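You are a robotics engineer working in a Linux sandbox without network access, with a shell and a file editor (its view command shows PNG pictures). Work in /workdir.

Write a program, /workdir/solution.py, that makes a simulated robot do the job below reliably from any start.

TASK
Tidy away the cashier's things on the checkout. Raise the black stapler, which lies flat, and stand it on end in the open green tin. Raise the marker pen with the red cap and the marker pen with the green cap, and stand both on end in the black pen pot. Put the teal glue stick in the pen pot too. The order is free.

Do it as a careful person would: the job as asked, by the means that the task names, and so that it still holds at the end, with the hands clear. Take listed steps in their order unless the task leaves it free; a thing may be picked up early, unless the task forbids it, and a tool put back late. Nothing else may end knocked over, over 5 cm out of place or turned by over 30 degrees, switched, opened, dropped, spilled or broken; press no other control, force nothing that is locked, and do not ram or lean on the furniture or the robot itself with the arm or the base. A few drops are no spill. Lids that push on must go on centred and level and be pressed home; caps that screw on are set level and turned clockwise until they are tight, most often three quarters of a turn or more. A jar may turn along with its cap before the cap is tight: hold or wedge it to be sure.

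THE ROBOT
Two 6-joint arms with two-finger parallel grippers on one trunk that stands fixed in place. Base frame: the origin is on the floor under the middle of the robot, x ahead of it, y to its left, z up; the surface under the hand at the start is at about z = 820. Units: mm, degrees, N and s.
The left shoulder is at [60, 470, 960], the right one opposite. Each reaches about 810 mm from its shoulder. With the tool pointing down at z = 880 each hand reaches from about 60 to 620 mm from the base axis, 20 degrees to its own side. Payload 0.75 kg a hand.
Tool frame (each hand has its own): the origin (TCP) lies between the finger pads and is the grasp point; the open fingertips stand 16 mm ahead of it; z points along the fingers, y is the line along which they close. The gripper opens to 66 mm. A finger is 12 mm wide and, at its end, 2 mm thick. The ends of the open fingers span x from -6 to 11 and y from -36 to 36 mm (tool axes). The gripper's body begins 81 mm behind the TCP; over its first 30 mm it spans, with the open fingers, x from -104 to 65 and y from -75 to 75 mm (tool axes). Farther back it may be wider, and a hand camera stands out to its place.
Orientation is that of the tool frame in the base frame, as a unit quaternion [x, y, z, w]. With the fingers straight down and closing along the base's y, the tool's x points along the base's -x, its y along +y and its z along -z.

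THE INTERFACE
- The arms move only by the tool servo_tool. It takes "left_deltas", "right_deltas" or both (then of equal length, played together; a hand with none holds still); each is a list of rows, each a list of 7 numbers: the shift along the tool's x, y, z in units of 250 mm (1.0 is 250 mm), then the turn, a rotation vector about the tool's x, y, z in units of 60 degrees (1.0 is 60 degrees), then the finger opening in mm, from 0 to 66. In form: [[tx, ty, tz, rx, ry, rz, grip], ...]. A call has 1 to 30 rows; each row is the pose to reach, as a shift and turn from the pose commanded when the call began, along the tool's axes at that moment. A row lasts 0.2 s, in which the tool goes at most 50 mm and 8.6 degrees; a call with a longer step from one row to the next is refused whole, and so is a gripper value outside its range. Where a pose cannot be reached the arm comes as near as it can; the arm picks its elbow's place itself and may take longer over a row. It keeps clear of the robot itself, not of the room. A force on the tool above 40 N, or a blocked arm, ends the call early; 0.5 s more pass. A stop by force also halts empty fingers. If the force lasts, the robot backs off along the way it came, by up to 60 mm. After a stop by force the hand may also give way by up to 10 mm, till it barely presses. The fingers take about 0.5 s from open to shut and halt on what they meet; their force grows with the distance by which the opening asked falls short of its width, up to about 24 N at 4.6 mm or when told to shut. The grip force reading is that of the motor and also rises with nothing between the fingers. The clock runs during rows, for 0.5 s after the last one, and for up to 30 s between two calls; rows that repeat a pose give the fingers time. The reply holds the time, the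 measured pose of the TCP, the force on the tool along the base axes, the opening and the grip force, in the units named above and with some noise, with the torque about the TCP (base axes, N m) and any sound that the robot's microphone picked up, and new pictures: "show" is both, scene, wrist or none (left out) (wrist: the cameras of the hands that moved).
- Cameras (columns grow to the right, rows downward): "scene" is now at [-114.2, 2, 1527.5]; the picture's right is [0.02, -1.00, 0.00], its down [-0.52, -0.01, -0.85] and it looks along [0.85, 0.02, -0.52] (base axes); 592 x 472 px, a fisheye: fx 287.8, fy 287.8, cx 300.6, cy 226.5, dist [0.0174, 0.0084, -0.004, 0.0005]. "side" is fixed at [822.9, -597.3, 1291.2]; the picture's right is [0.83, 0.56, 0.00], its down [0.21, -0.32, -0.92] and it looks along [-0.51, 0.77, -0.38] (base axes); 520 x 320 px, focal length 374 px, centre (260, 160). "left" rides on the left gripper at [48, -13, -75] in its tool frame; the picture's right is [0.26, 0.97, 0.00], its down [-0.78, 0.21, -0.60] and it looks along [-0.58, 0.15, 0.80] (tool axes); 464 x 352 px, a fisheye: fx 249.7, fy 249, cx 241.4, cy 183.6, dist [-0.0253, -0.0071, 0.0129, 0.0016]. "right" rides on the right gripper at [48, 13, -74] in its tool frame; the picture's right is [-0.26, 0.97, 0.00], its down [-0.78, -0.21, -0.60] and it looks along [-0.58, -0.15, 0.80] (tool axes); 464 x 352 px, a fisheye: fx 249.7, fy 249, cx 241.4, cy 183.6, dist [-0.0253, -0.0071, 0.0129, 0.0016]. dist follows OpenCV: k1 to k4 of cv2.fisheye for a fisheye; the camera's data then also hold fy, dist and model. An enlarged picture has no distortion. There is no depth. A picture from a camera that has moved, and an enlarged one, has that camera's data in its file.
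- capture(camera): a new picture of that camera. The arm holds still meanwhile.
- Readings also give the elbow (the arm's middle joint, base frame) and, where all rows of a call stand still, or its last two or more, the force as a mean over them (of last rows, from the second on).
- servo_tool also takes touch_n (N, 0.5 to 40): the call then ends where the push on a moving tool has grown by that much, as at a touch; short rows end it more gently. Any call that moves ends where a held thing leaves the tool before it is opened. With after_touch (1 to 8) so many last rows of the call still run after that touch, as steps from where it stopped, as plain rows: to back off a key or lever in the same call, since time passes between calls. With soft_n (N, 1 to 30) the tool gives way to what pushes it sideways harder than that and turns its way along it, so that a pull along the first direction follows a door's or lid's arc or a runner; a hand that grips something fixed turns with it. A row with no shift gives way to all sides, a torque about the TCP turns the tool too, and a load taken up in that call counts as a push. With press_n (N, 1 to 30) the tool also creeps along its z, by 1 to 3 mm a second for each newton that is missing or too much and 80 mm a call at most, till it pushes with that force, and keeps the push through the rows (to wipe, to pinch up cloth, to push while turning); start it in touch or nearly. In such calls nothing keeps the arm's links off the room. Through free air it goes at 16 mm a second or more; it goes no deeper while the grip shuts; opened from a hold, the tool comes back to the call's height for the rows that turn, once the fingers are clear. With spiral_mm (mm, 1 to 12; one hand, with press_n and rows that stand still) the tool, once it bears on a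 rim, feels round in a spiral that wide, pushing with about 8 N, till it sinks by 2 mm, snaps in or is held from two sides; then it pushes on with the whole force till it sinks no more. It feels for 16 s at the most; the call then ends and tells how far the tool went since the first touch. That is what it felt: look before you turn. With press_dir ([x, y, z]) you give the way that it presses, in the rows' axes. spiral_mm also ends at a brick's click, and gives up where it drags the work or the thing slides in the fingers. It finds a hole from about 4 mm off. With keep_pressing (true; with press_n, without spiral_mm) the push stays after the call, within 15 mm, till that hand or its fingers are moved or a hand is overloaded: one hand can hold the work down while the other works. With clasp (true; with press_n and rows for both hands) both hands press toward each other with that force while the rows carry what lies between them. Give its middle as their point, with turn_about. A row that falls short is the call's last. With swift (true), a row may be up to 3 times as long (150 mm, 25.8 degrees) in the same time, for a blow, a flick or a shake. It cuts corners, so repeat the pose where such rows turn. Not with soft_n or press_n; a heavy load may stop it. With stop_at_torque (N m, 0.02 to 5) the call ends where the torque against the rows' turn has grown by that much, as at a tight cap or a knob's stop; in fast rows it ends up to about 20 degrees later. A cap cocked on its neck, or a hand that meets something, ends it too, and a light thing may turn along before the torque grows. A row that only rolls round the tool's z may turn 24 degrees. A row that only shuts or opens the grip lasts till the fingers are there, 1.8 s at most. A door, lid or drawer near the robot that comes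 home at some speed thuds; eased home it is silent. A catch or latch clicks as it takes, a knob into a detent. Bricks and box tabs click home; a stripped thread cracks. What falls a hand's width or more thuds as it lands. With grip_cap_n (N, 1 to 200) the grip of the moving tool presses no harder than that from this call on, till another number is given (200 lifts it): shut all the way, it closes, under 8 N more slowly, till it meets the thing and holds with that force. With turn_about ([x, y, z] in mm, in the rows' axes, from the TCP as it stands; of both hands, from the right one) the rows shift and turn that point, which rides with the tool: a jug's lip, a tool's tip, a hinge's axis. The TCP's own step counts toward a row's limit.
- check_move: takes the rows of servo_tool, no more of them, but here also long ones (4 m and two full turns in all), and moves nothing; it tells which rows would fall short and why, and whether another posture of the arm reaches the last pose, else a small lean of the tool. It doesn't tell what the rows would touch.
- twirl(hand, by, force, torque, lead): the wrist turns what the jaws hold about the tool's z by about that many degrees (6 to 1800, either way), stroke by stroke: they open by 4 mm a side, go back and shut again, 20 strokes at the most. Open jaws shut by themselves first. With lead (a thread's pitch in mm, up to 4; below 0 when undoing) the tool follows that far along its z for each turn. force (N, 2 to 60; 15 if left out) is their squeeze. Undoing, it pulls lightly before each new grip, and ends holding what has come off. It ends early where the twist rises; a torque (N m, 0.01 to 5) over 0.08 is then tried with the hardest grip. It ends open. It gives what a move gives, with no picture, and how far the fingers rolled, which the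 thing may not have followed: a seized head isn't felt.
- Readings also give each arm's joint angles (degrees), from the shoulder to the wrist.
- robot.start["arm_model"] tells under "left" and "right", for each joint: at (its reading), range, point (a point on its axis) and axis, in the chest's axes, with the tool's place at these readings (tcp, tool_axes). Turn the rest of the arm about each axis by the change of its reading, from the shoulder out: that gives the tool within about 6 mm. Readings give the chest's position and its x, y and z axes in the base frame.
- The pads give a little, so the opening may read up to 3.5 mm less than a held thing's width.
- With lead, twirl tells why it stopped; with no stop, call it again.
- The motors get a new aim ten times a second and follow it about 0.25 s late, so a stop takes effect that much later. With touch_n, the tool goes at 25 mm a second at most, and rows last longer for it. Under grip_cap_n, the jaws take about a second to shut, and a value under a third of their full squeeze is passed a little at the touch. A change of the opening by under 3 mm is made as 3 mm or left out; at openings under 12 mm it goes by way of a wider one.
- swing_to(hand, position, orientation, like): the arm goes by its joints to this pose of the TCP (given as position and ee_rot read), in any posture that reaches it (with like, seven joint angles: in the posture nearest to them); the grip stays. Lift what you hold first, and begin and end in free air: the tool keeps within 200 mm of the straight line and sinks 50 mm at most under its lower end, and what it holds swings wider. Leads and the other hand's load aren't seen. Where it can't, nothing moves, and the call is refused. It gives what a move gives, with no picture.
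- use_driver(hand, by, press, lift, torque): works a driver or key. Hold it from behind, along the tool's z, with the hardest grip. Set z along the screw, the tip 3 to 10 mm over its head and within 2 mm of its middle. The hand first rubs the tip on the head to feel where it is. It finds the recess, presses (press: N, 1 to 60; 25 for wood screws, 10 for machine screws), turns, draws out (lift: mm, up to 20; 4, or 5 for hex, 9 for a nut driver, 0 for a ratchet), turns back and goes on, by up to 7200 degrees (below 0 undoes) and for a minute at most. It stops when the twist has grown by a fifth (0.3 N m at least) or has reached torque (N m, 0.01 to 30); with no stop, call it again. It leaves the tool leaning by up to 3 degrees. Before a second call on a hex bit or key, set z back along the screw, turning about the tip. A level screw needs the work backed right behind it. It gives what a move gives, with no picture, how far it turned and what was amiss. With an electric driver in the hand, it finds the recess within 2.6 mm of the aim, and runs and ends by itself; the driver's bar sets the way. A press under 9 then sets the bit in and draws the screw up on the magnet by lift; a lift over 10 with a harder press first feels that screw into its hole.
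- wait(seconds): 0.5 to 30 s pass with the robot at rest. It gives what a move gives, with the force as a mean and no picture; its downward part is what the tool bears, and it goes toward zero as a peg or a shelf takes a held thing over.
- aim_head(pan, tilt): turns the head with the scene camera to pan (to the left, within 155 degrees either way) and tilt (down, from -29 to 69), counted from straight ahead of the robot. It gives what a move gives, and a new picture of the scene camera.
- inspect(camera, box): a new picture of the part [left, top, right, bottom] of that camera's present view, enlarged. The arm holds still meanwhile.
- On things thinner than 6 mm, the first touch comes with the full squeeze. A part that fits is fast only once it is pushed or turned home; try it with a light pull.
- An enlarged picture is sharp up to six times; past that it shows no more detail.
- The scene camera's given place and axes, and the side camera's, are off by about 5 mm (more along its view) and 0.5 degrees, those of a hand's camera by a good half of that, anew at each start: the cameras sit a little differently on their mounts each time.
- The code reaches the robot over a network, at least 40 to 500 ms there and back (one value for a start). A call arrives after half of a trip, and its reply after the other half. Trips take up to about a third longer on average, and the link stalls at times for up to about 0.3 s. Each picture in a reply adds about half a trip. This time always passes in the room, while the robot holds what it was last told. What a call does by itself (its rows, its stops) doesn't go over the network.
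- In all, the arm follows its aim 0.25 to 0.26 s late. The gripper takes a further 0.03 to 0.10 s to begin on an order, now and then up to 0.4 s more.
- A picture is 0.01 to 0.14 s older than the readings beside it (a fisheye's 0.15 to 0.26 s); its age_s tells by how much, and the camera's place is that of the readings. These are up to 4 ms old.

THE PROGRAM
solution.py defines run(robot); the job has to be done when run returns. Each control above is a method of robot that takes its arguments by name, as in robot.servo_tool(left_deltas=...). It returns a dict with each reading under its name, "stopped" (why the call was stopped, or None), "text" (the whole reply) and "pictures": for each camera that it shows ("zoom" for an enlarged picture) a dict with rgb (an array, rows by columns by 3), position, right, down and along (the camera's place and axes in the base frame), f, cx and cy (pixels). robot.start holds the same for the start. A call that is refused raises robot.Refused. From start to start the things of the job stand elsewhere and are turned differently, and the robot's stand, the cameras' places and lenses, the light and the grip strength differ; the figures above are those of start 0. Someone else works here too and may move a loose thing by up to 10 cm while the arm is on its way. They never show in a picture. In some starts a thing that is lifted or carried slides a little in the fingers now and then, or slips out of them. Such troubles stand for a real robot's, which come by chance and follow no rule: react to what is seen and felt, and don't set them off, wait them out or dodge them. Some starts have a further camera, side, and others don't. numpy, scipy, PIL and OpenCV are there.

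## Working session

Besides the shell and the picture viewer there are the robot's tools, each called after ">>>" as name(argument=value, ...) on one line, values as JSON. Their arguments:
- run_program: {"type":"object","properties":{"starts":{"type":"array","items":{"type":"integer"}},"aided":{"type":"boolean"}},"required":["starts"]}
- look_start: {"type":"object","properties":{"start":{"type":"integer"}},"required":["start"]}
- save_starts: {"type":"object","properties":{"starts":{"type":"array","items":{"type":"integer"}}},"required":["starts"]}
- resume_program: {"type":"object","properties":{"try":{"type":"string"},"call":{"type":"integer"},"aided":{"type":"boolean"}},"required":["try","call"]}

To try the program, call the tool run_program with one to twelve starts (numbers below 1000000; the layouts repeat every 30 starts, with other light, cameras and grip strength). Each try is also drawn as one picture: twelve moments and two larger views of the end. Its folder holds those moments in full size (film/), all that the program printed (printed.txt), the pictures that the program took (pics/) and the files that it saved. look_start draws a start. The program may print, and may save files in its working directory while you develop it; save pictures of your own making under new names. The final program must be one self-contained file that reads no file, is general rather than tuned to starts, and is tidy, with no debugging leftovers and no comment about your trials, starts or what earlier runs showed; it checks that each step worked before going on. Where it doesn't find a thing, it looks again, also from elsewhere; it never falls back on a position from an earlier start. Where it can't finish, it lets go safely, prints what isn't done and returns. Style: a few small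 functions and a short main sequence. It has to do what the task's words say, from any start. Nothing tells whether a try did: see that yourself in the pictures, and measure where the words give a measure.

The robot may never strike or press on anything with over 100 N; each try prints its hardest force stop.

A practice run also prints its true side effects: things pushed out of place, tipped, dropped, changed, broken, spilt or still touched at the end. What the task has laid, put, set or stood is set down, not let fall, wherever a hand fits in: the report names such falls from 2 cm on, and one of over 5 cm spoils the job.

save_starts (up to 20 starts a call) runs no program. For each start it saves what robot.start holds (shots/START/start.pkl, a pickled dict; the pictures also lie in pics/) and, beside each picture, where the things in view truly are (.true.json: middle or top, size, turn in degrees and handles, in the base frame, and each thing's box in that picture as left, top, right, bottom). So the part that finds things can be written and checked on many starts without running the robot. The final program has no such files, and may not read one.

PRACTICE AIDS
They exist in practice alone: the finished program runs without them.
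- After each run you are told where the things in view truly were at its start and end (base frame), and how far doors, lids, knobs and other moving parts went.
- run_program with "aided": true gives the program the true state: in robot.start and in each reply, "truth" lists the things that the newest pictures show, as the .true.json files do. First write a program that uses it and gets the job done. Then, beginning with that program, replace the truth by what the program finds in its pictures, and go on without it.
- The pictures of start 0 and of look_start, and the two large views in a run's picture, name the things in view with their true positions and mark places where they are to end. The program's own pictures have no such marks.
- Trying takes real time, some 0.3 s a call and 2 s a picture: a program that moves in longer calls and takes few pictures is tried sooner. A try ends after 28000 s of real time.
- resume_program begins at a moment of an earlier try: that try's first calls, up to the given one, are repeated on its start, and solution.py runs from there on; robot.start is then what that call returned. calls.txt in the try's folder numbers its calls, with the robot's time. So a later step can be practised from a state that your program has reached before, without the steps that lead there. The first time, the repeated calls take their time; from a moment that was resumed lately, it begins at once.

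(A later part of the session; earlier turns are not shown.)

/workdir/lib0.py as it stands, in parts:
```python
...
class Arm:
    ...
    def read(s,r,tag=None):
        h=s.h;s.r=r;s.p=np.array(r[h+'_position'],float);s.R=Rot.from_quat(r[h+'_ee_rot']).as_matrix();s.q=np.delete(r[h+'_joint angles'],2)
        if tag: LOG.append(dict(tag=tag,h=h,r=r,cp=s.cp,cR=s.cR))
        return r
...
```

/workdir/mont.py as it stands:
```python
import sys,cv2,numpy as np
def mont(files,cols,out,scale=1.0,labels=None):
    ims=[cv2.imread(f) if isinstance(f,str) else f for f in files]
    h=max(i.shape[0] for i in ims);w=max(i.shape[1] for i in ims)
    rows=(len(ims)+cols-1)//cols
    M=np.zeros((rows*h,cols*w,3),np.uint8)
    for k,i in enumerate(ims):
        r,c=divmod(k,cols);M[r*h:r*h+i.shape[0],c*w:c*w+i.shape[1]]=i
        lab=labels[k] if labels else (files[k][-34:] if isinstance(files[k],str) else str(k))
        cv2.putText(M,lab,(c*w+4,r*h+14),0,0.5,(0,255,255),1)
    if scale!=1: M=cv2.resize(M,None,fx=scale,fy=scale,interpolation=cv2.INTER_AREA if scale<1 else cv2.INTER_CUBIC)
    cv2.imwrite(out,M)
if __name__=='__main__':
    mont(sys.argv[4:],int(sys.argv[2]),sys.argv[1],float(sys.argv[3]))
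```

View /workdir/view/a.png

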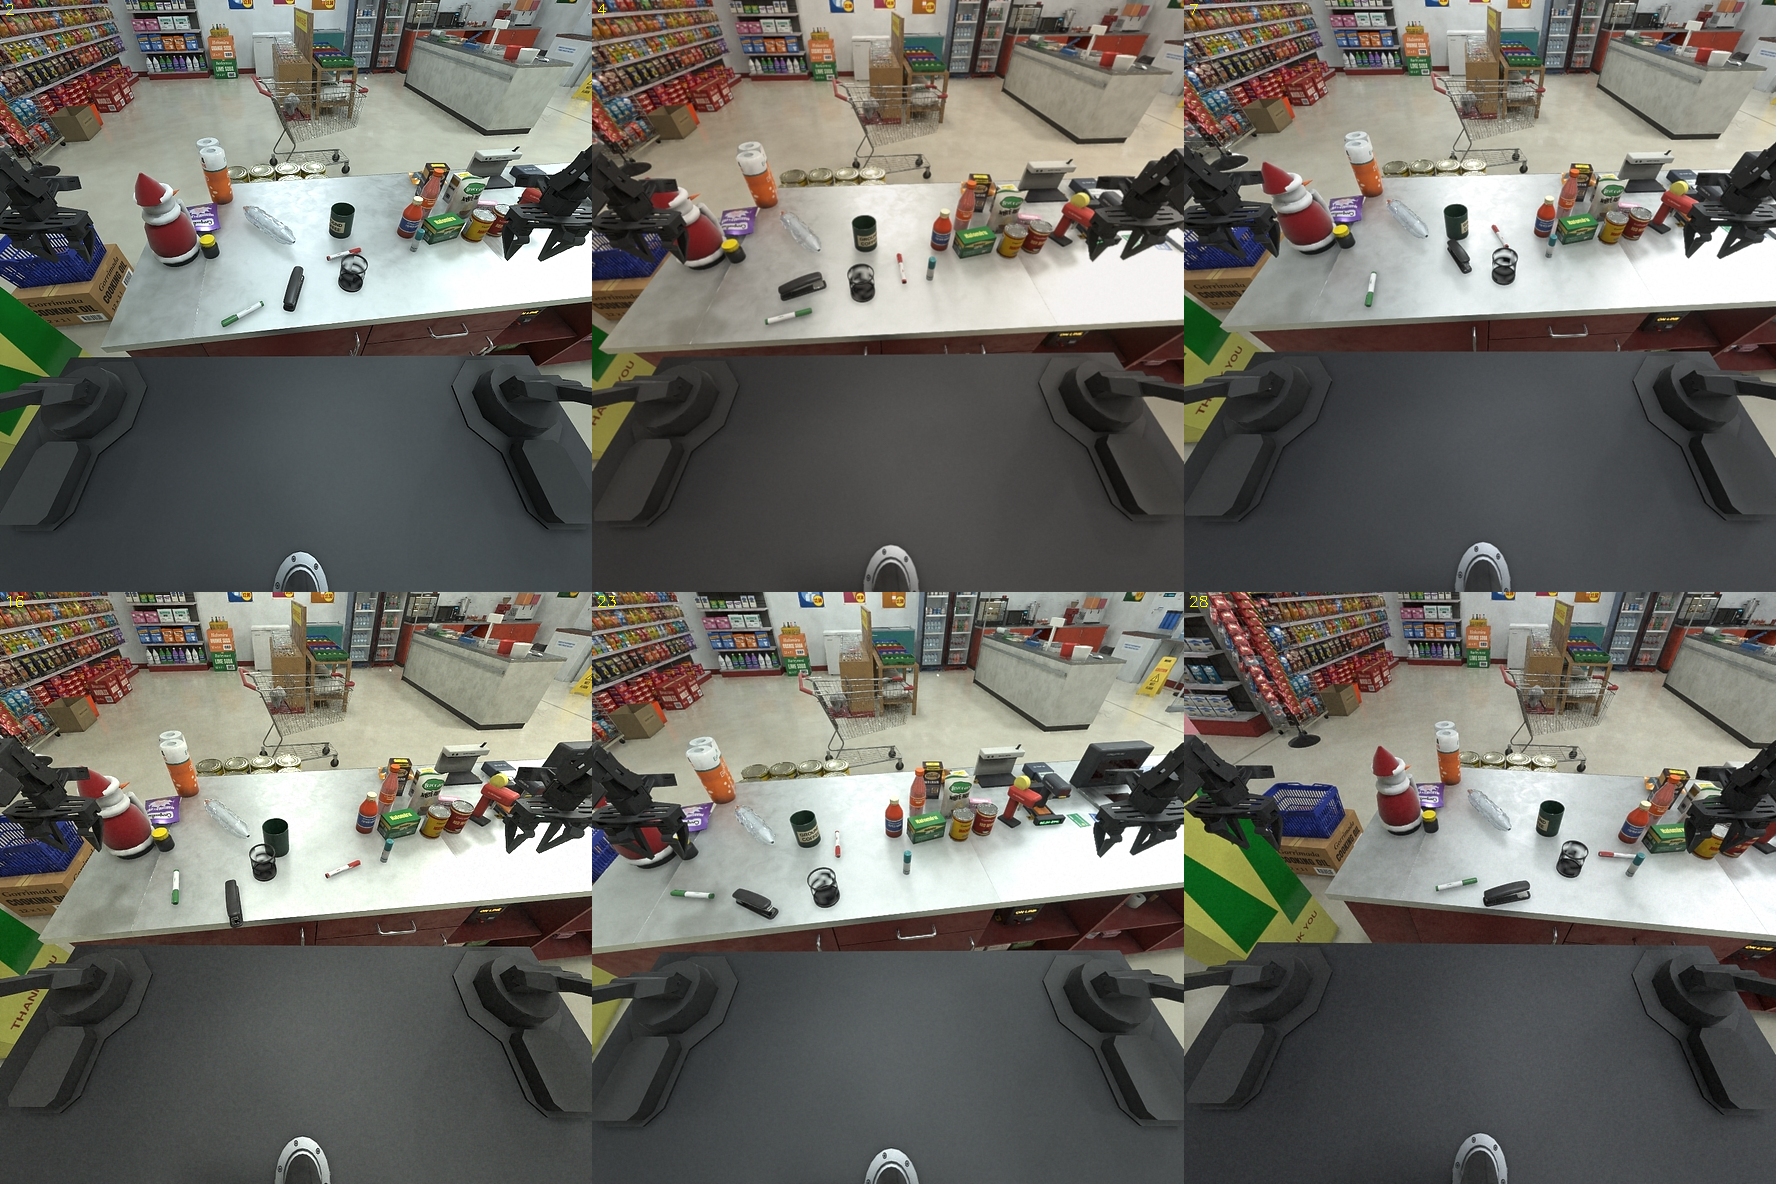

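```bash
cd /workdir && python3 -c "
import pickle,numpy as np,cv2
from mont import mont
ims=[];lab=[]
for s in (16,28,7):
    L=pickle.load(open(f'runs/012_start{s}/log.pkl','rb'))
    for e in L[::-1]:
        if e['tag']=='tile':
            p=e['r']['pictures']['zoom'];ims.append(p['rgb'][:,:,::-1].copy());lab.append(str(s));print({k:v for k,v in p.items() if k in('f','cx','cy')},p['rgb'].shape)
mont(ims,2,'view/a.png',1,lab)
L=pickle.load(open(f'runs/012_start7/log.pkl','rb'))
for e in L: print(e['tag'],list(e['r'].keys()))
for t in L[2]['r']['truth']: print(t)
"
```

```text
{'f': 418.3, 'cx': 536.3, 'cy': 247.4} (592, 592, 3)
{'f': 420.9, 'cx': 59.8, 'cy': 247.5} (592, 592, 3)
{'f': 418.5, 'cx': 536.0, 'cy': 250.0} (592, 592, 3)
{'f': 421.2, 'cx': 60.0, 'cy': 250.1} (592, 592, 3)
{'f': 418.5, 'cx': 536.0, 'cy': 250.0} (592, 592, 3)
{'f': 421.2, 'cx': 60.0, 'cy': 250.1} (592, 592, 3)
swing ['stopped', 'text', 'clock', 'left_position', 'left_ee_rot', 'left_wrist_force', 'left_moment', 'left_gripper_width', 'left_grasp_force', 'left_joint angles', 'left_elbow', 'right_position', 'right_ee_rot', 'right_wrist_force', 'right_moment', 'right_gripper_width', 'right_grasp_force', 'right_joint angles', 'right_elbow', 'chest position', 'chest axes', 'head pan, tilt', 'truth', 'pictures']
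swing ['stopped', 'text', 'clock', 'left_position', 'left_ee_rot', 'left_wrist_force', 'left_moment', 'left_gripper_width', 'left_grasp_force', 'left_joint angles', 'left_elbow', 'right_position', 'right_ee_rot', 'right_wrist_force', 'right_moment', 'right_gripper_width', 'right_grasp_force', 'right_joint angles', 'right_elbow', 'chest position', 'chest axes', 'head pan, tilt', 'truth', 'pictures']
raw ['stopped', 'text', 'clock', 'left_position', 'left_ee_rot', 'left_wrist_force', 'left_moment', 'left_gripper_width', 'left_grasp_force', 'left_joint angles', 'left_elbow', 'right_position', 'right_ee_rot', 'right_wrist_force', 'right_moment', 'right_gripper_width', 'right_grasp_force', 'right_joint angles', 'right_elbow', 'chest position', 'chest axes', 'head pan, tilt', 'truth', 'pictures']
tile ['stopped', 'text', 'clock', 'left_position', 'left_ee_rot', 'left_wrist_force', 'left_moment', 'left_gripper_width', 'left_grasp_force', 'left_joint angles', 'left_elbow', 'right_position', 'right_ee_rot', 'right_wrist_force', 'right_moment', 'right_gripper_width', 'right_grasp_force', 'right_joint angles', 'right_elbow', 'chest position', 'chest axes', 'head pan, tilt', 'truth', 'pictures', '1.46 times; it has an f, cx and cy of its own']
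tile ['stopped', 'text', 'clock', 'left_position', 'left_ee_rot', 'left_wrist_force', 'left_moment', 'left_gripper_width', 'left_grasp_force', 'left_joint angles', 'left_elbow', 'right_position', 'right_ee_rot', 'right_wrist_force', 'right_moment', 'right_gripper_width', 'right_grasp_force', 'right_joint angles', 'right_elbow', 'chest position', 'chest axes', 'head pan, tilt', 'truth', 'pictures', '1.45 times; it has an f, cx and cy of its own']
wide ['stopped', 'text', 'clock', 'left_position', 'left_ee_rot', 'left_wrist_force', 'left_moment', 'left_gripper_width', 'left_grasp_force', 'left_joint angles', 'left_elbow', 'right_position', 'right_ee_rot', 'right_wrist_force', 'right_moment', 'right_gripper_width', 'right_grasp_force', 'right_joint angles', 'right_elbow', 'chest position', 'chest axes', 'head pan, tilt', 'truth', 'pictures', '0.90 times; it has an f, cx and cy of its own']
z stapler ['stopped', 'text', 'clock', 'left_position', 'left_ee_rot', 'left_wrist_force', 'left_moment', 'left_gripper_width', 'left_grasp_force', 'left_joint angles', 'left_elbow', 'right_position', 'right_ee_rot', 'right_wrist_force', 'right_moment', 'right_gripper_width', 'right_grasp_force', 'right_joint angles', 'right_elbow', 'chest position', 'chest axes', 'head pan, tilt', 'truth', 'pictures', '7.24 times; it has an f, cx and cy of its own']
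z marker pen ['stopped', 'text', 'clock', 'left_position', 'left_ee_rot', 'left_wrist_force', 'left_moment', 'left_gripper_width', 'left_grasp_force', 'left_joint angles', 'left_elbow', 'right_position', 'right_ee_rot', 'right_wrist_force', 'right_moment', 'right_gripper_width', 'right_grasp_force', 'right_joint angles', 'right_elbow', 'chest position', 'chest axes', 'head pan, tilt', 'truth', 'pictures', '5.89 times; it has an f, cx and cy of its own']
z marker pen ['stopped', 'text', 'clock', 'left_position', 'left_ee_rot', 'left_wrist_force', 'left_moment', 'left_gripper_width', 'left_grasp_force', 'left_joint angles', 'left_elbow', 'right_position', 'right_ee_rot', 'right_wrist_force', 'right_moment', 'right_gripper_width', 'right_grasp_force', 'right_joint angles', 'right_elbow', 'chest position', 'chest axes', 'head pan, tilt', 'truth', 'pictures', '7.67 times; it has an f, cx and cy of its own']
z glue stick ['stopped', 'text', 'clock', 'left_position', 'left_ee_rot', 'left_wrist_force', 'left_moment', 'left_gripper_width', 'left_grasp_force', 'left_joint angles', 'left_elbow', 'right_position', 'right_ee_rot', 'right_wrist_force', 'right_moment', 'right_gripper_width', 'right_grasp_force', 'right_joint angles', 'right_elbow', 'chest position', 'chest axes', 'head pan, tilt', 'truth', 'pictures', '7.00 times; it has an f, cx and cy of its own']
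{'name': 'stapler', 'centre': [529.0, 84.0, 836.0], 'size': [150.0, 38.0, 32.0], 'yaw': 29.0, 'tilt': 0, 'foot_top_z': [820.0, 852.0]}
{'name': 'marker pen', 'centre': [390.0, 362.0, 829.0], 'size': [135.0, 20.0, 18.0], 'yaw': -171.0, 'tilt': 0, 'foot_top_z': [820.0, 838.0]}
{'name': 'pot of pens', 'top': [451.0, -72.0, 824.0], 'size': [55.0, 55.0], 'yaw': -170.0}
{'name': 'marker pen', 'centre': [649.0, -70.0, 829.0], 'size': [135.0, 20.0, 18.0], 'yaw': 21.0, 'tilt': 0, 'foot_top_z': [820.0, 838.0]}
{'name': 'glue stick', 'centre': [548.0, -245.0, 868.0], 'size': [25.0, 24.0, 97.0], 'yaw': 14.0, 'tilt': 0, 'foot_top_z': [820.0, 917.0]}
{'name': 'snowman figure', 'centre': [643.0, 640.0, 987.0], 'size': [203.0, 160.0, 335.0], 'yaw': 3.0, 'tilt': 0, 'foot_top_z': [820.0, 1155.0]}
{'name': 'shoe polish jar', 'centre': [611.0, 520.0, 857.0], 'size': [60.0, 60.0, 75.0], 'yaw': 3.0, 'tilt': 0, 'foot_top_z': [820.0, 895.0]}
```

View /workdir/view/a.png

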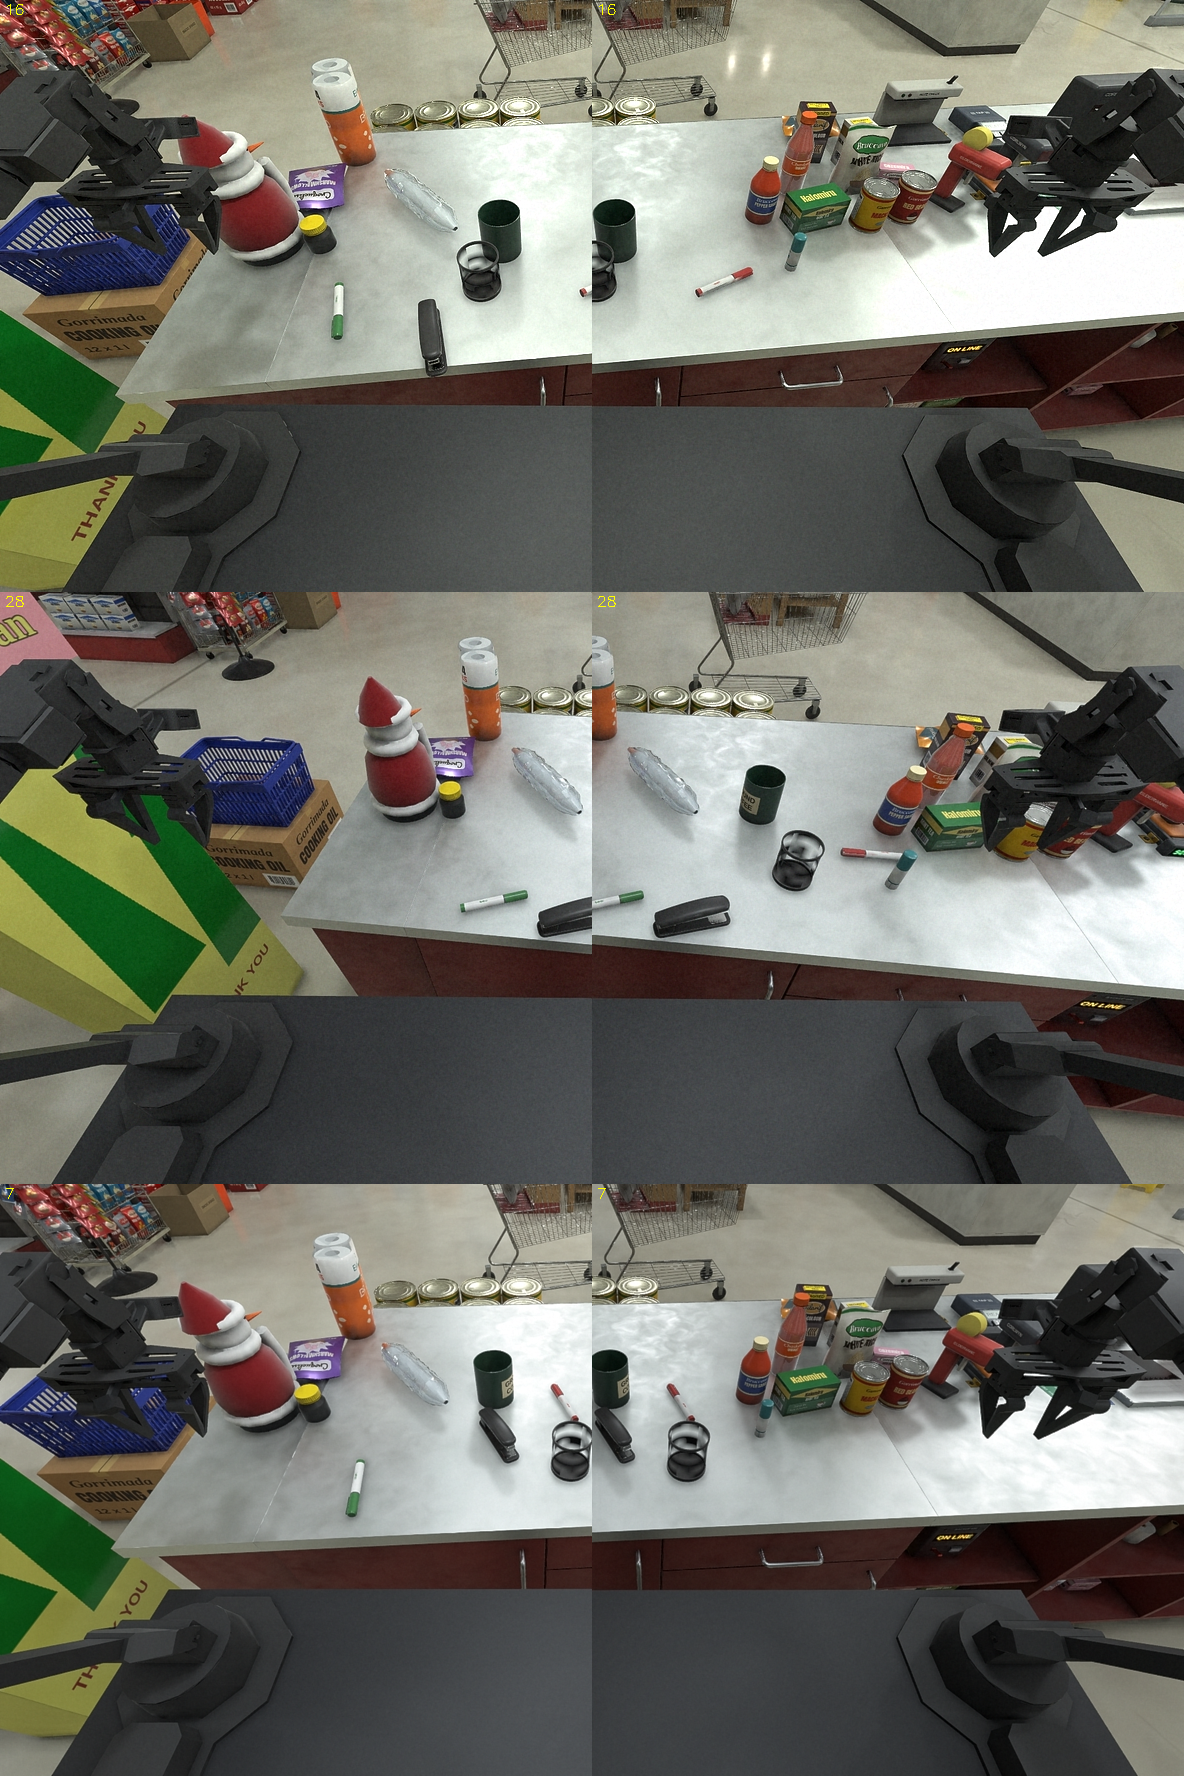

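```bash
cd /workdir
python3 -c "
import pickle,numpy as np,cv2
from mont import mont
from dev import proj
ims={};
for s in (2,4,5,7,12,14,16,18,22,23,26,28):
    L=pickle.load(open(f'runs/012_start{s}/log.pkl','rb'))
    for e in L:
        if e['tag'][:2]=='z ':
            p=e['r']['pictures']['zoom'];ims.setdefault(e['tag'],[]).append((s,p))
for k,v in ims.items(): print(k,[s for s,_ in v])
out=[];lab=[]
for s,p in ims['z marker pen'][:12]:
    out.append(p['rgb'][116:476,116:476,::-1].copy());lab.append(str(s))
mont(out,4,'view/a.png',1,lab)
"
```

```text
z stapler [2, 4, 5, 7, 12, 14, 16, 18, 22, 23, 26, 28]
z marker pen [2, 2, 4, 4, 5, 5, 7, 7, 12, 12, 14, 14, 16, 16, 18, 18, 22, 22, 23, 23, 26, 26, 28, 28]
z glue stick [2, 4, 5, 7, 12, 14, 16, 18, 22, 23, 26, 28]
z pen pot [2, 5, 14, 18, 23, 26, 28]
```

View /workdir/view/a.png

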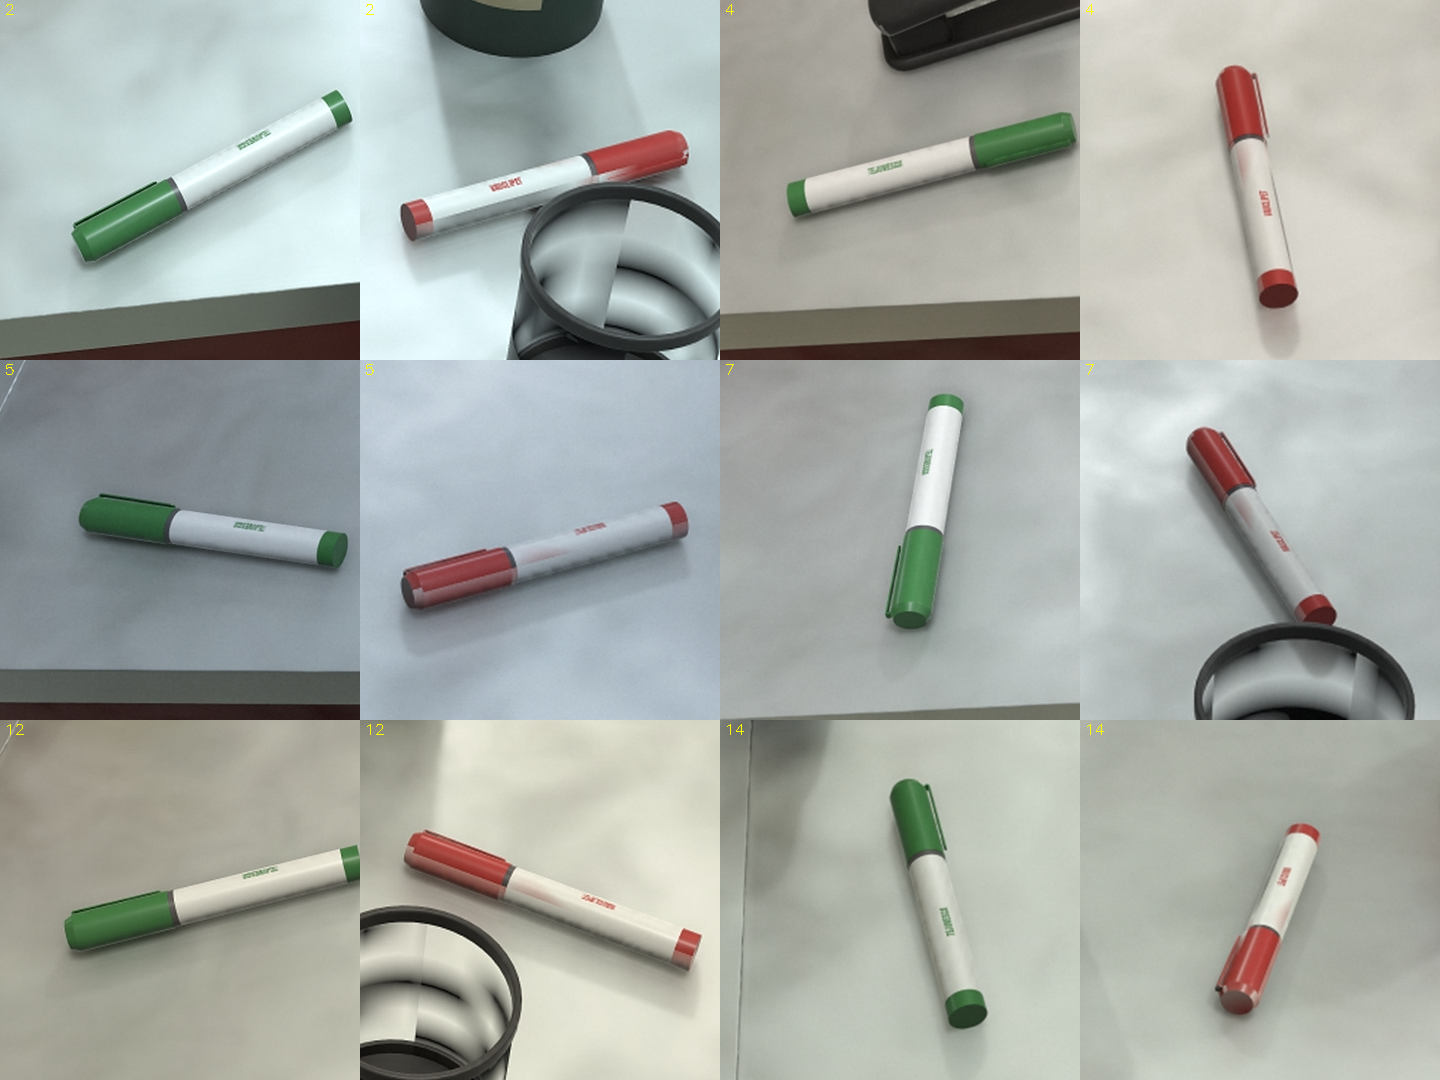

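```bash
mkdir -p /workdir/src && cd /workdir && cat > src/10_geometry.py <<'E'
"""Tidy the checkout: the stapler goes on end into the green tin, the glue stick and both markers into the pen pot.

Lengths are in mm and angles in degrees. A pose is a 4x4 matrix in the base frame; most helpers take stacks of them.
"""
from collections import namedtuple
from itertools import product

import cv2
import numpy as np
from scipy import ndimage
from scipy.optimize import differential_evolution
from scipy.spatial.transform import Rotation

TABLE = 820.0
X, Y, Z = np.eye(3)
RANDOM = np.random.default_rng(0)


class Setback(Exception):
    """A step did not work out as planned."""


# ---------------------------------------------------------------- geometry

def unit(v):
    return v / np.maximum(np.linalg.norm(v, axis=-1, keepdims=True), 1e-9)


def shift(offset):
    pose = np.tile(np.eye(4), np.shape(offset)[:-1] + (1, 1))
    pose[..., :3, 3] = offset
    return pose


def spin(rotvec):
    pose = shift(np.zeros(np.shape(rotvec)))
    pose[..., :3, :3] = Rotation.from_rotvec(np.reshape(rotvec, (-1, 3)), degrees=True).as_matrix().reshape(
        pose[..., :3, :3].shape)
    return pose


def turn(axis, angle):
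    return spin(np.multiply.outer(angle, axis))


def rotvec(pose):
    return Rotation.from_matrix(pose[:3, :3]).as_rotvec(degrees=True)


def inverse(pose):
    return np.linalg.inv(pose)


def moved(pose, points):
    return points @ np.swapaxes(pose[..., :3, :3], -1, -2) + pose[..., None, :3, 3]


def ramp(value, low, high):
    return np.clip((value - low) / (high - low), 0, 1)


def grid(*ranges):
    return np.array(list(product(*ranges)), float)


E
cat > src/20_shapes.py <<'E'
# ---------------------------------------------------------------- shapes
# A shape is a list of skins. A skin runs along x through rings of points, and each band between two rings has a paint.

PLAIN, RED, GREEN, TEAL, BOTTLE_GREEN, BLACK, SHADED = range(7)
Skin = namedtuple("Skin", "quads paints")


def skin(rings, paints):
    rings = np.array(rings, float)
    beside = np.roll(rings, -1, 1)
    return Skin(np.stack([rings[:-1], beside[:-1], beside[1:], rings[1:]], 2), np.array(paints))


def lathe(*profile):
    """A round skin from rows of (x, radius, paint of the band that ends there)."""
    angles = np.radians(np.arange(0, 360, 15))
    return skin([np.c_[np.full(24, x), r * np.cos(angles), r * np.sin(angles)] for x, r, _ in profile],
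                [paint for _, _, paint in profile[1:]])


def bar(*profile, paint=PLAIN):
    """A closed skin of oblong section from rows of (x, half width, bottom, top)."""
    rings = [[(x, w, low), (x, w, top), (x, -w, top), (x, -w, low)] for x, w, low, top in profile]
    rings = [[np.mean(rings[0], 0)] * 4] + rings + [[np.mean(rings[-1], 0)] * 4]
    return skin(rings, [paint] * (len(rings) - 1))


def marker(paint):
    return [lathe((-67.5, 0, 0), (-67.5, 8.5, paint), (-59.5, 8.5, paint), (21, 8.5, PLAIN), (21.1, 9.2, paint),
                  (64, 9.2, paint), (67.5, 7, paint), (67.5, 0, paint))]


GLUE = [lathe((-48.5, 0, 0), (-48.5, 12, SHADED), (10, 12, SHADED), (10.1, 12.3, TEAL), (45.5, 12.3, TEAL),
              (48.5, 10, TEAL), (48.5, 0, TEAL))]
STAPLER = [bar((-75, 15, -29, -22), (-70, 19, -30, -21.5), (70, 19, -30, -21.5), (75, 15, -29, -22), paint=BLACK),
           bar((-68, 13, 15, 22), (-63, 16, 13, 27), (-25, 16, 2, 29), (20, 16, -5, 23), (37, 16, -21, 19.5),
               (66, 16, -21, 12), (72, 13, -2, 8), paint=BLACK)]
TIN = [lathe((-55, 0, 0), (-55, 45, BOTTLE_GREEN), (55, 45, BOTTLE_GREEN), (55, 0, BOTTLE_GREEN))]
POT = [lathe((-49, 0, 0), (-49, 40, BLACK), (-39, 40, BLACK), (44, 39, SHADED), (44.1, 40, BLACK), (49, 40, BLACK),
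             (49, 37, BLACK), (44, 37, BLACK), (44, 0, PLAIN))]


def corners(skin_):
    return skin_.quads.reshape(-1, 3)


def outline(shape, eye, count):
    """Points on the borders of the paints as seen from eye, with their outward normals and their paints."""
    edges = []
    for quads, paints in shape:
        normal = np.cross(quads[:, :, 2] - quads[:, :, 0], quads[:, :, 3] - quads[:, :, 1])
        seen = ((eye - quads.mean(2)) * normal).sum(-1) > 0
        seen = seen * paints[:, None]
        for side, (step, axis) in enumerate([(1, 0), (-1, 1), (-1, 0), (1, 1)]):
            border = (seen > 0) & (seen != np.roll(seen, step, axis))
            edges.append((quads[border][:, side], quads[border][:, (side + 1) % 4], seen[border]))
    start, end, paint = map(np.concatenate, zip(*edges))
    outward = np.cross(end - start, unit(eye - start))
    length = np.r_[0, np.cumsum(np.linalg.norm(outward, axis=1) + 1e-9)]
    place = np.interp((np.arange(count) + 0.5) / count * length[-1], length, np.arange(len(length)))
    i = place.astype(int)
    return start[i] + (end - start)[i] * (place - i)[:, None], unit(outward[i]), paint[i]


E
cat > src/30_vision.py <<'E'
# ---------------------------------------------------------------- vision

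def paint_maps(rgb):
    """How much each pixel looks like each paint, from 0 to 1. The counter gives the white."""
    rgb = cv2.GaussianBlur(rgb.astype(np.float32), (0, 0), 0.7)
    light = rgb.min(2)
    low, high = np.percentile(light, [65, 95])
    r, g, b = np.moveaxis(rgb / np.median(rgb[(light >= low) & (light <= high)], 0), 2, 0)
    level = np.maximum(np.maximum(r, g), b)
    vivid = (level - np.minimum(np.minimum(r, g), b)) / (level + 0.08)
    maps = np.zeros(rgb.shape[:2] + (7,), np.float32)
    maps[..., RED] = ramp((r - np.maximum(g, b)) / (r + 0.08), 0.1, 0.35)
    maps[..., GREEN] = ramp((g - np.maximum(r, b)) / (g + 0.08), 0.08, 0.25)
    maps[..., TEAL] = ramp((np.minimum(g, b) - r) / (level + 0.08), 0.1, 0.28)
    maps[..., BOTTLE_GREEN] = ramp(level, 0.55, 0.35) * ramp((g - r) / (g + 0.03), -0.05, 0.12)
    maps[..., BLACK] = ramp(level, 0.55, 0.3) * ramp(vivid, 0.35, 0.2)
    maps[..., SHADED] = np.maximum(ramp(level, 0.9, 0.5), ramp(vivid, 0.1, 0.25))
    return maps


class View:
    """An undistorted picture with its camera."""

    def __init__(self, picture):
        self.rgb = picture["rgb"]
        self.eye = np.array(picture["position"], float)
        self.axes = np.array([picture["right"], picture["down"], picture["along"]], float)
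        self.lens = np.array([[picture["f"], 0, picture["cx"]], [0, picture["f"], picture["cy"]], [0, 0, 1]])
        self.maps = paint_maps(self.rgb)
        self.maps[[0, -1]] = self.maps[:, [0, -1]] = np.nan

    def pixels(self, points, pose=np.eye(4)):
        matrix = self.lens @ self.axes @ (shift(-self.eye) @ pose)[..., :3, :]
        u, v, depth = np.moveaxis(matrix.astype(np.float32) @ np.c_[points, np.ones(len(points))].T.astype(np.float32),
                                  -2, 0)
        depth = np.maximum(depth, 1)
        return u / depth, v / depth

    def sample(self, points, paints, pose=np.eye(4)):
        u, v = self.pixels(points, pose)
        rows, columns = self.maps.shape[:2]
        return self.maps[np.clip(v + 0.5, 0, rows - 1).astype(int), np.clip(u + 0.5, 0, columns - 1).astype(int), paints]

    def steps(self, border, poses, reaches):
        """How sharply each paint ends at each border point; NaN where the picture does not tell."""
        points, outward, paints = border
        return sum(self.sample(points - reach * outward, paints, poses)
                   - self.sample(points + reach * outward, paints, poses) for reach in reaches) / len(reaches)


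def nudged(pose, moves, pivot=np.zeros(3)):
    """The pose after each move: a shift and a turn about pivot, along the base axes."""
    centre = moved(pose, pivot[None])[0]
    return shift(centre + moves[..., :3]) @ spin(moves[..., 3:]) @ shift(-centre) @ pose


def fit(shape, views, guess, spread, pivot=np.zeros(3)):
    """The pose near guess at which the shape's outline best meets the pictures, and how well in each of them."""
    spread = np.array(spread, float)

    def cost(moves, count, reaches):
        poses = nudged(guess, moves.T * spread, pivot)
        total = 0.004 * (moves ** 2).sum(0)
        for view in views:
            total -= np.nansum(view.steps(borders[view][count], poses, reaches), -1) / count
        return total

    pose, moves = guess, RANDOM.normal(size=(6000, 6)).clip(-3, 3)
    for count, reaches in (40, [4]), (120, [0.7, 2]):
        borders = {view: {count: outline(shape, moved(inverse(pose), view.eye[None])[0], count)} for view in views}
        best = moves[np.argsort(cost(moves.T, count, reaches))[:50]]
        found = differential_evolution(cost, [(-4, 4)] * 6, (count, reaches), init=best, maxiter=20 + count // 3, tol=0,
                                       recombination=0.9, polish=False, vectorized=True, updating="deferred", seed=0)
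        moves = np.r_[found.population, (found.x + 0.15 * RANDOM.normal(size=(200, 6))).clip(-4, 4)]
        pose = nudged(guess, found.x * spread, pivot)
    steps = [view.steps(borders[view][count], pose, [2]) for view in views]
    return pose, [np.nansum(s) / max(np.isfinite(s).sum(), count / 3) for s in steps]


E
cat > build.sh <<'E'
#!/bin/bash
# usage: build.sh [extra files]  -> core.py (final program) and solution.py (core + extras)
cd /workdir; cat src/*.py > core.py; cat core.py "$@" > solution.py
E
chmod +x build.sh; cat src/*.py > core.py
cat > vt.py <<'E'
import pickle,numpy as np,cv2,json,glob,time
from mont import mont
import core as C
from core import *
np.set_printoptions(precision=1,suppress=True,linewidth=170)
def draw(view,shape,pose,img=None,count=120):
    img=view.rgb[:,:,::-1].copy() if img is None else img
    b=outline(shape,moved(inverse(pose),view.eye[None])[0],count)
    s=view.steps(b,pose,[2]);u,v=view.pixels(b[0],pose)
    for x,y,k in zip(u,v,s):
        if abs(x)<5000 and abs(y)<5000: cv2.circle(img,(int(x*16),int(y*16)),20,(255,128,0) if np.isnan(k) else (0,255,255) if k>0.4 else (255,0,255),-1,cv2.LINE_AA,4)
    return img
def crop(view,img,X,size=360):
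    u,v=view.pixels(np.array([X]));u=int(np.clip(u[0]-size/2,0,img.shape[1]-size));v=int(np.clip(v[0]-size/2,0,img.shape[0]-size))
    return img[v:v+size,u:u+size]
def layout(s):
    th={}
    for f in glob.glob(f'/workdir/shots/{s%30}/pics/*.true.json'):
        for t in json.load(open(f))['things']: th[(t['name'],tuple(t.get('centre',t.get('top'))))]=t
    return list(th.values())
def truthposes(things):
    out={};up=turn(Y,-90)
    ms=sorted([t for t in things if t['name']=='marker pen'],key=lambda t:t['centre'][1])
    for n,t in zip(('red marker','green marker'),ms): out[n]=shift(t['centre'])@turn(Z,t['yaw'])
    for t in things:
        c=np.array(t.get('centre',t.get('top')),float)
        if t['name']=='stapler': out['stapler']=shift([c[0],c[1],850])@turn(Z,t['yaw'])
        if t['name']=='glue stick': out['glue stick']=shift([c[0],c[1],868.5])@up
        if t['name'] in('pen pot','pot of pens'): out['pen pot']=shift([c[0],c[1],869])@up
        if t['name'] in('coffee tin','grounds tin'): out['tin']=shift([c[0],c[1],875])@up
    return out
SH={'red marker':marker(RED),'green marker':marker(GREEN),'stapler':STAPLER,'glue stick':GLUE,'pen pot':POT,'tin':TIN}
SV=(2,4,5,7,12,14,16,18,22,23,26,28)
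E
cat > t1.py <<'E'
from vt import *
import sys
name=sys.argv[1];ims=[];lab=[]
for s in SV:
    L=pickle.load(open(f'runs/012_start{s}/log.pkl','rb'));T=truthposes(layout(s)+L[2]['r']['truth'])
    if name not in T: continue
    best=None
    for e in L:
        if e['tag'][:2]=='z ':
            p=e['r']['pictures']['zoom'];q=(T[name][:3,3]-p['position'])@np.array([p['right'],p['down'],p['along']]).T
            d=np.hypot(q[0]/q[2]*p['f']+p['cx']-296,q[1]/q[2]*p['f']+p['cy']-296)
            if best is None or d<best[0]: best=d,p
    if best[0]>250: continue
    v=View(best[1]);t=time.time();lying=T[name][2,0]<.5
    pose,sup=fit(SH[name],[v],T[name],[8,8,.3,.3,.3,6 if lying else .01])
    print(s,(pose-T[name])[:3,3],rotvec(pose@inverse(T[name])),'%.2f'%sup[0],'%.2fs'%(time.time()-t))
    ims.append(crop(v,draw(v,SH[name],pose),pose[:3,3],400));lab.append('%d %.2f'%(s,sup[0]))
mont(ims,4,'view/a.png',1,lab)
E
python3 t1.py 'red marker'
```

```text
2 [ 1.  -4.5  0. ] [-0.2 -0.1  0.4] 0.58 0.08s
4 [0.8 2.4 0. ] [0.  0.  0.2] 0.71 0.08s
5 [-7.4 -2.2  0. ] [ 0.2 -0.  -0.2] 0.78 0.08s
7 [15.8 -0.7  0. ] [ 0.  -0.1  0. ] 0.63 0.08s
12 [-1.7 -7.7  0. ] [ 0.  -0.  -0.5] 0.73 0.07s
14 [-3.5 -9.6 -0. ] [ 0.2  0.2 -1.3] 0.78 0.07s
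16 [  5.5 -11.2   0.1] [-0.2 -0.2 -0.6] 0.61 0.10s
18 [-8.5  8.8 -0. ] [-0.   0.2 -0.6] 0.58 0.07s
22 [15.4  6.4  0.1] [-0.2 -0.1 -0.4] 0.80 0.07s
23 [-15.6  -6.6  -0.1] [-0.1  0.6 -0.4] 0.77 0.07s
26 [ 8.8 -5.8  0. ] [-0.1  0.3  0.5] 0.81 0.08s
28 [ 2.9 -4.7  0. ] [ 0.   0.  -1.1] 0.61 0.08s
```

View /workdir/view/a.png

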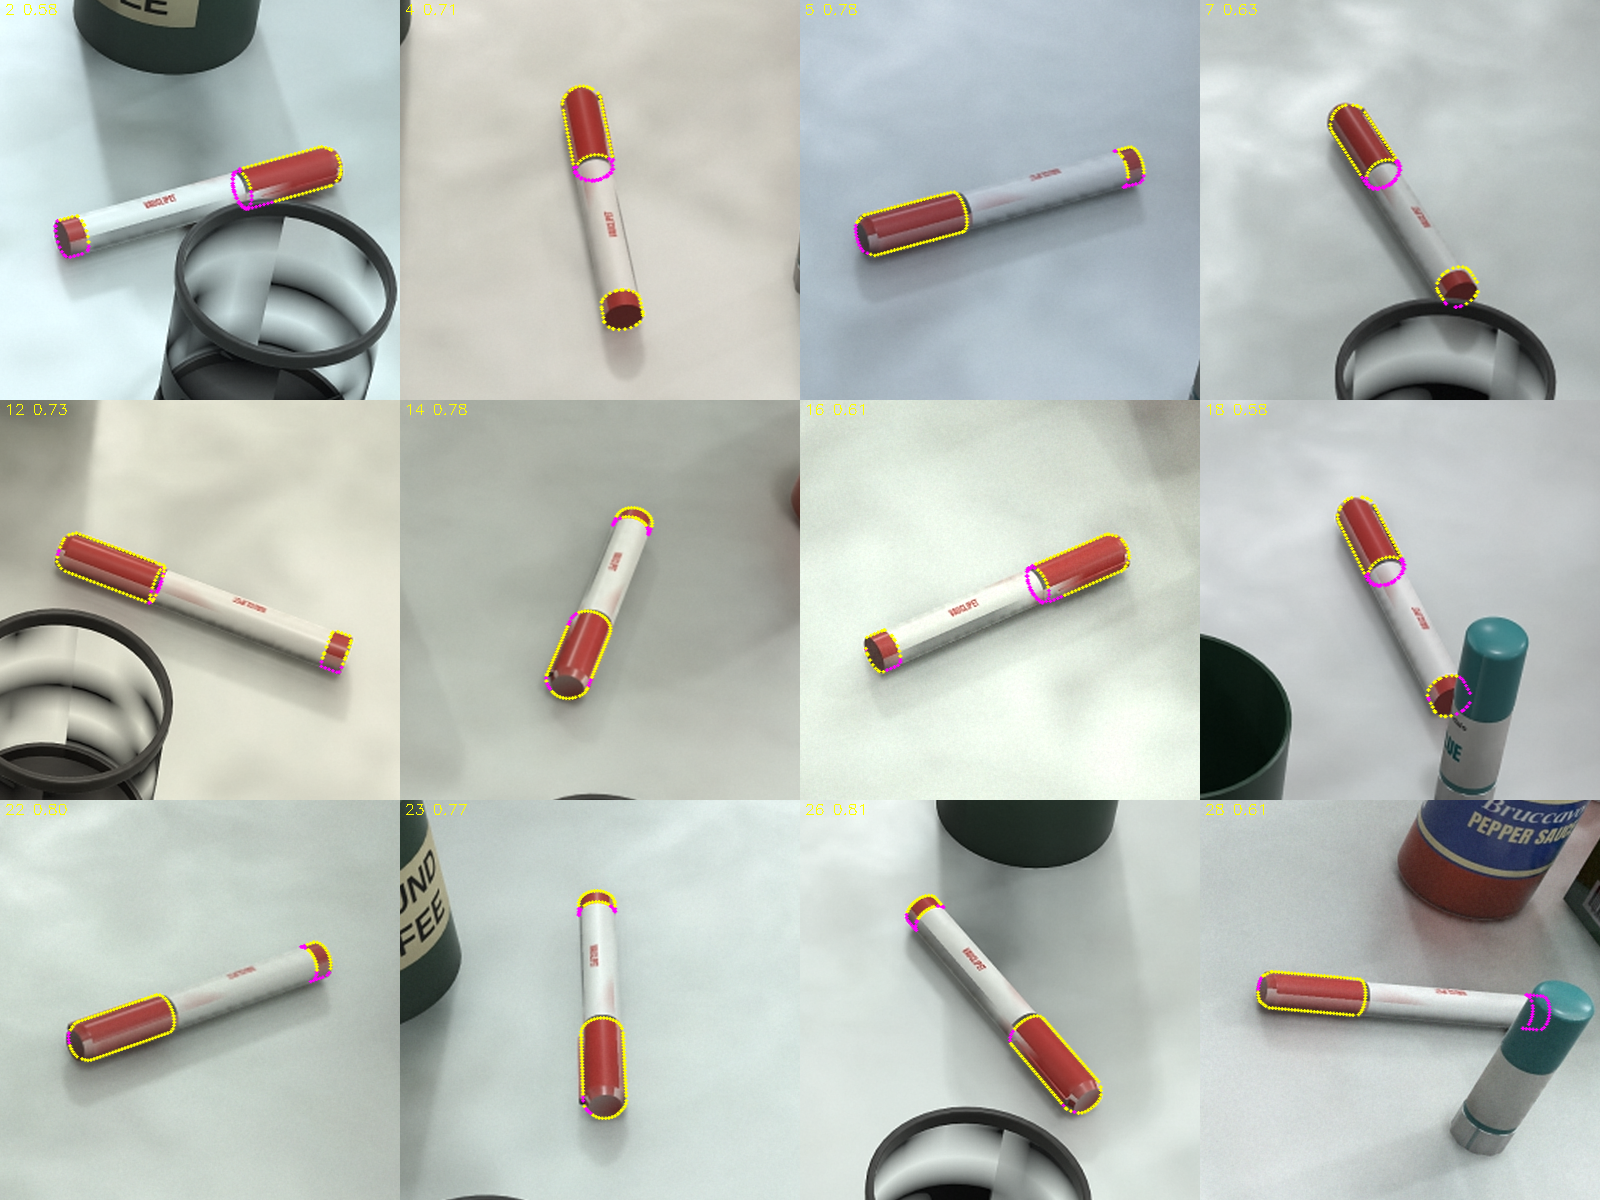

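```bash
cd /workdir && python3 - <<'E'
import re
s=open('src/20_shapes.py').read()
s=s.replace("(21, 8.5, PLAIN), (21.1, 9.2, paint),","(21, 9.2, PLAIN),\n                 ").replace("(21, 9.2, PLAIN),\n                 \n                  (64","(21, 9.2, PLAIN),\n                  (64")
s=s.replace("(10, 12, SHADED), (10.1, 12.3, TEAL), (45.5","(10, 12.3, SHADED), (45.5")
s=s.replace("(44, 39, SHADED), (44.1, 40, BLACK), (49","(44, 40, SHADED), (49")
open('src/20_shapes.py','w').write(s)
s=open('src/30_vision.py').read()
s=s.replace("(r + 0.08), 0.1, 0.35)","(r + 0.08), 0.06, 0.26)")
open('src/30_vision.py','w').write(s)
E
cat src/*.py > core.py; python3 t1.py stapler; cp view/a.png view/b.png; python3 t1.py 'pen pot'
```

```text
2 [-1.8 -4.2  0. ] [-0.2 -0.1  0.3] 0.51 0.14s
4 [-5.  -1.8  0. ] [0. 0. 6.] 0.33 0.12s
5 [-4.9 -1.2 -0. ] [-0.  -0.2 -1.1] 0.46 0.08s
7 [13.4  2.   0. ] [-0.1  0.  -1. ] 0.48 0.07s
12 [-0.6 -5.8 -0.1] [-0.3 -0.  -0.9] 0.57 0.15s
14 [-2.  -6.1  0. ] [-0.1  0.   0.3] 0.39 0.08s
16 [ 5.3 -8.9  0. ] [0.2 0.2 0. ] 0.56 0.08s
18 [-2.7  5.  -0. ] [-0.1  0.1 -1. ] 0.38 0.07s
22 [11.  13.6  0. ] [ 0.1 -0.   2.2] 0.45 0.07s
23 [-13.5  -5.6   0. ] [-0.3 -0.1 -1.6] 0.34 0.07s
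26 [ 4.9 -5.5 -0. ] [0.3 0.  2.4] 0.41 0.07s
28 [ 6.1 -1.3 -0. ] [ 0.1 -0.1 -0.5] 0.53 0.07s
2 [-2.7 -4.7  0. ] [ 0.3 -0.2  0. ] 0.42 0.12s
5 [-6.4 -2.   0.1] [-0.   0.2  0. ] 0.44 0.07s
12 [-0.9 -6.7  0.1] [0.3 0.2 0. ] 0.40 0.07s
14 [-1.8 -7.3 -0. ] [-0.1 -0.3  0. ] 0.50 0.07s
18 [-5.4  6.3 -0. ] [-0.3 -0.1 -0. ] 0.50 0.07s
23 [-13.4  -5.6   0. ] [-0.4 -0.  -0. ] 0.50 0.07s
26 [ 6.6 -4.4 -0.1] [-0.2 -0.1 -0. ] 0.44 0.07s
28 [ 4.2 -1.7  0. ] [-0.1 -0.2  0. ] 0.46 0.07s
```

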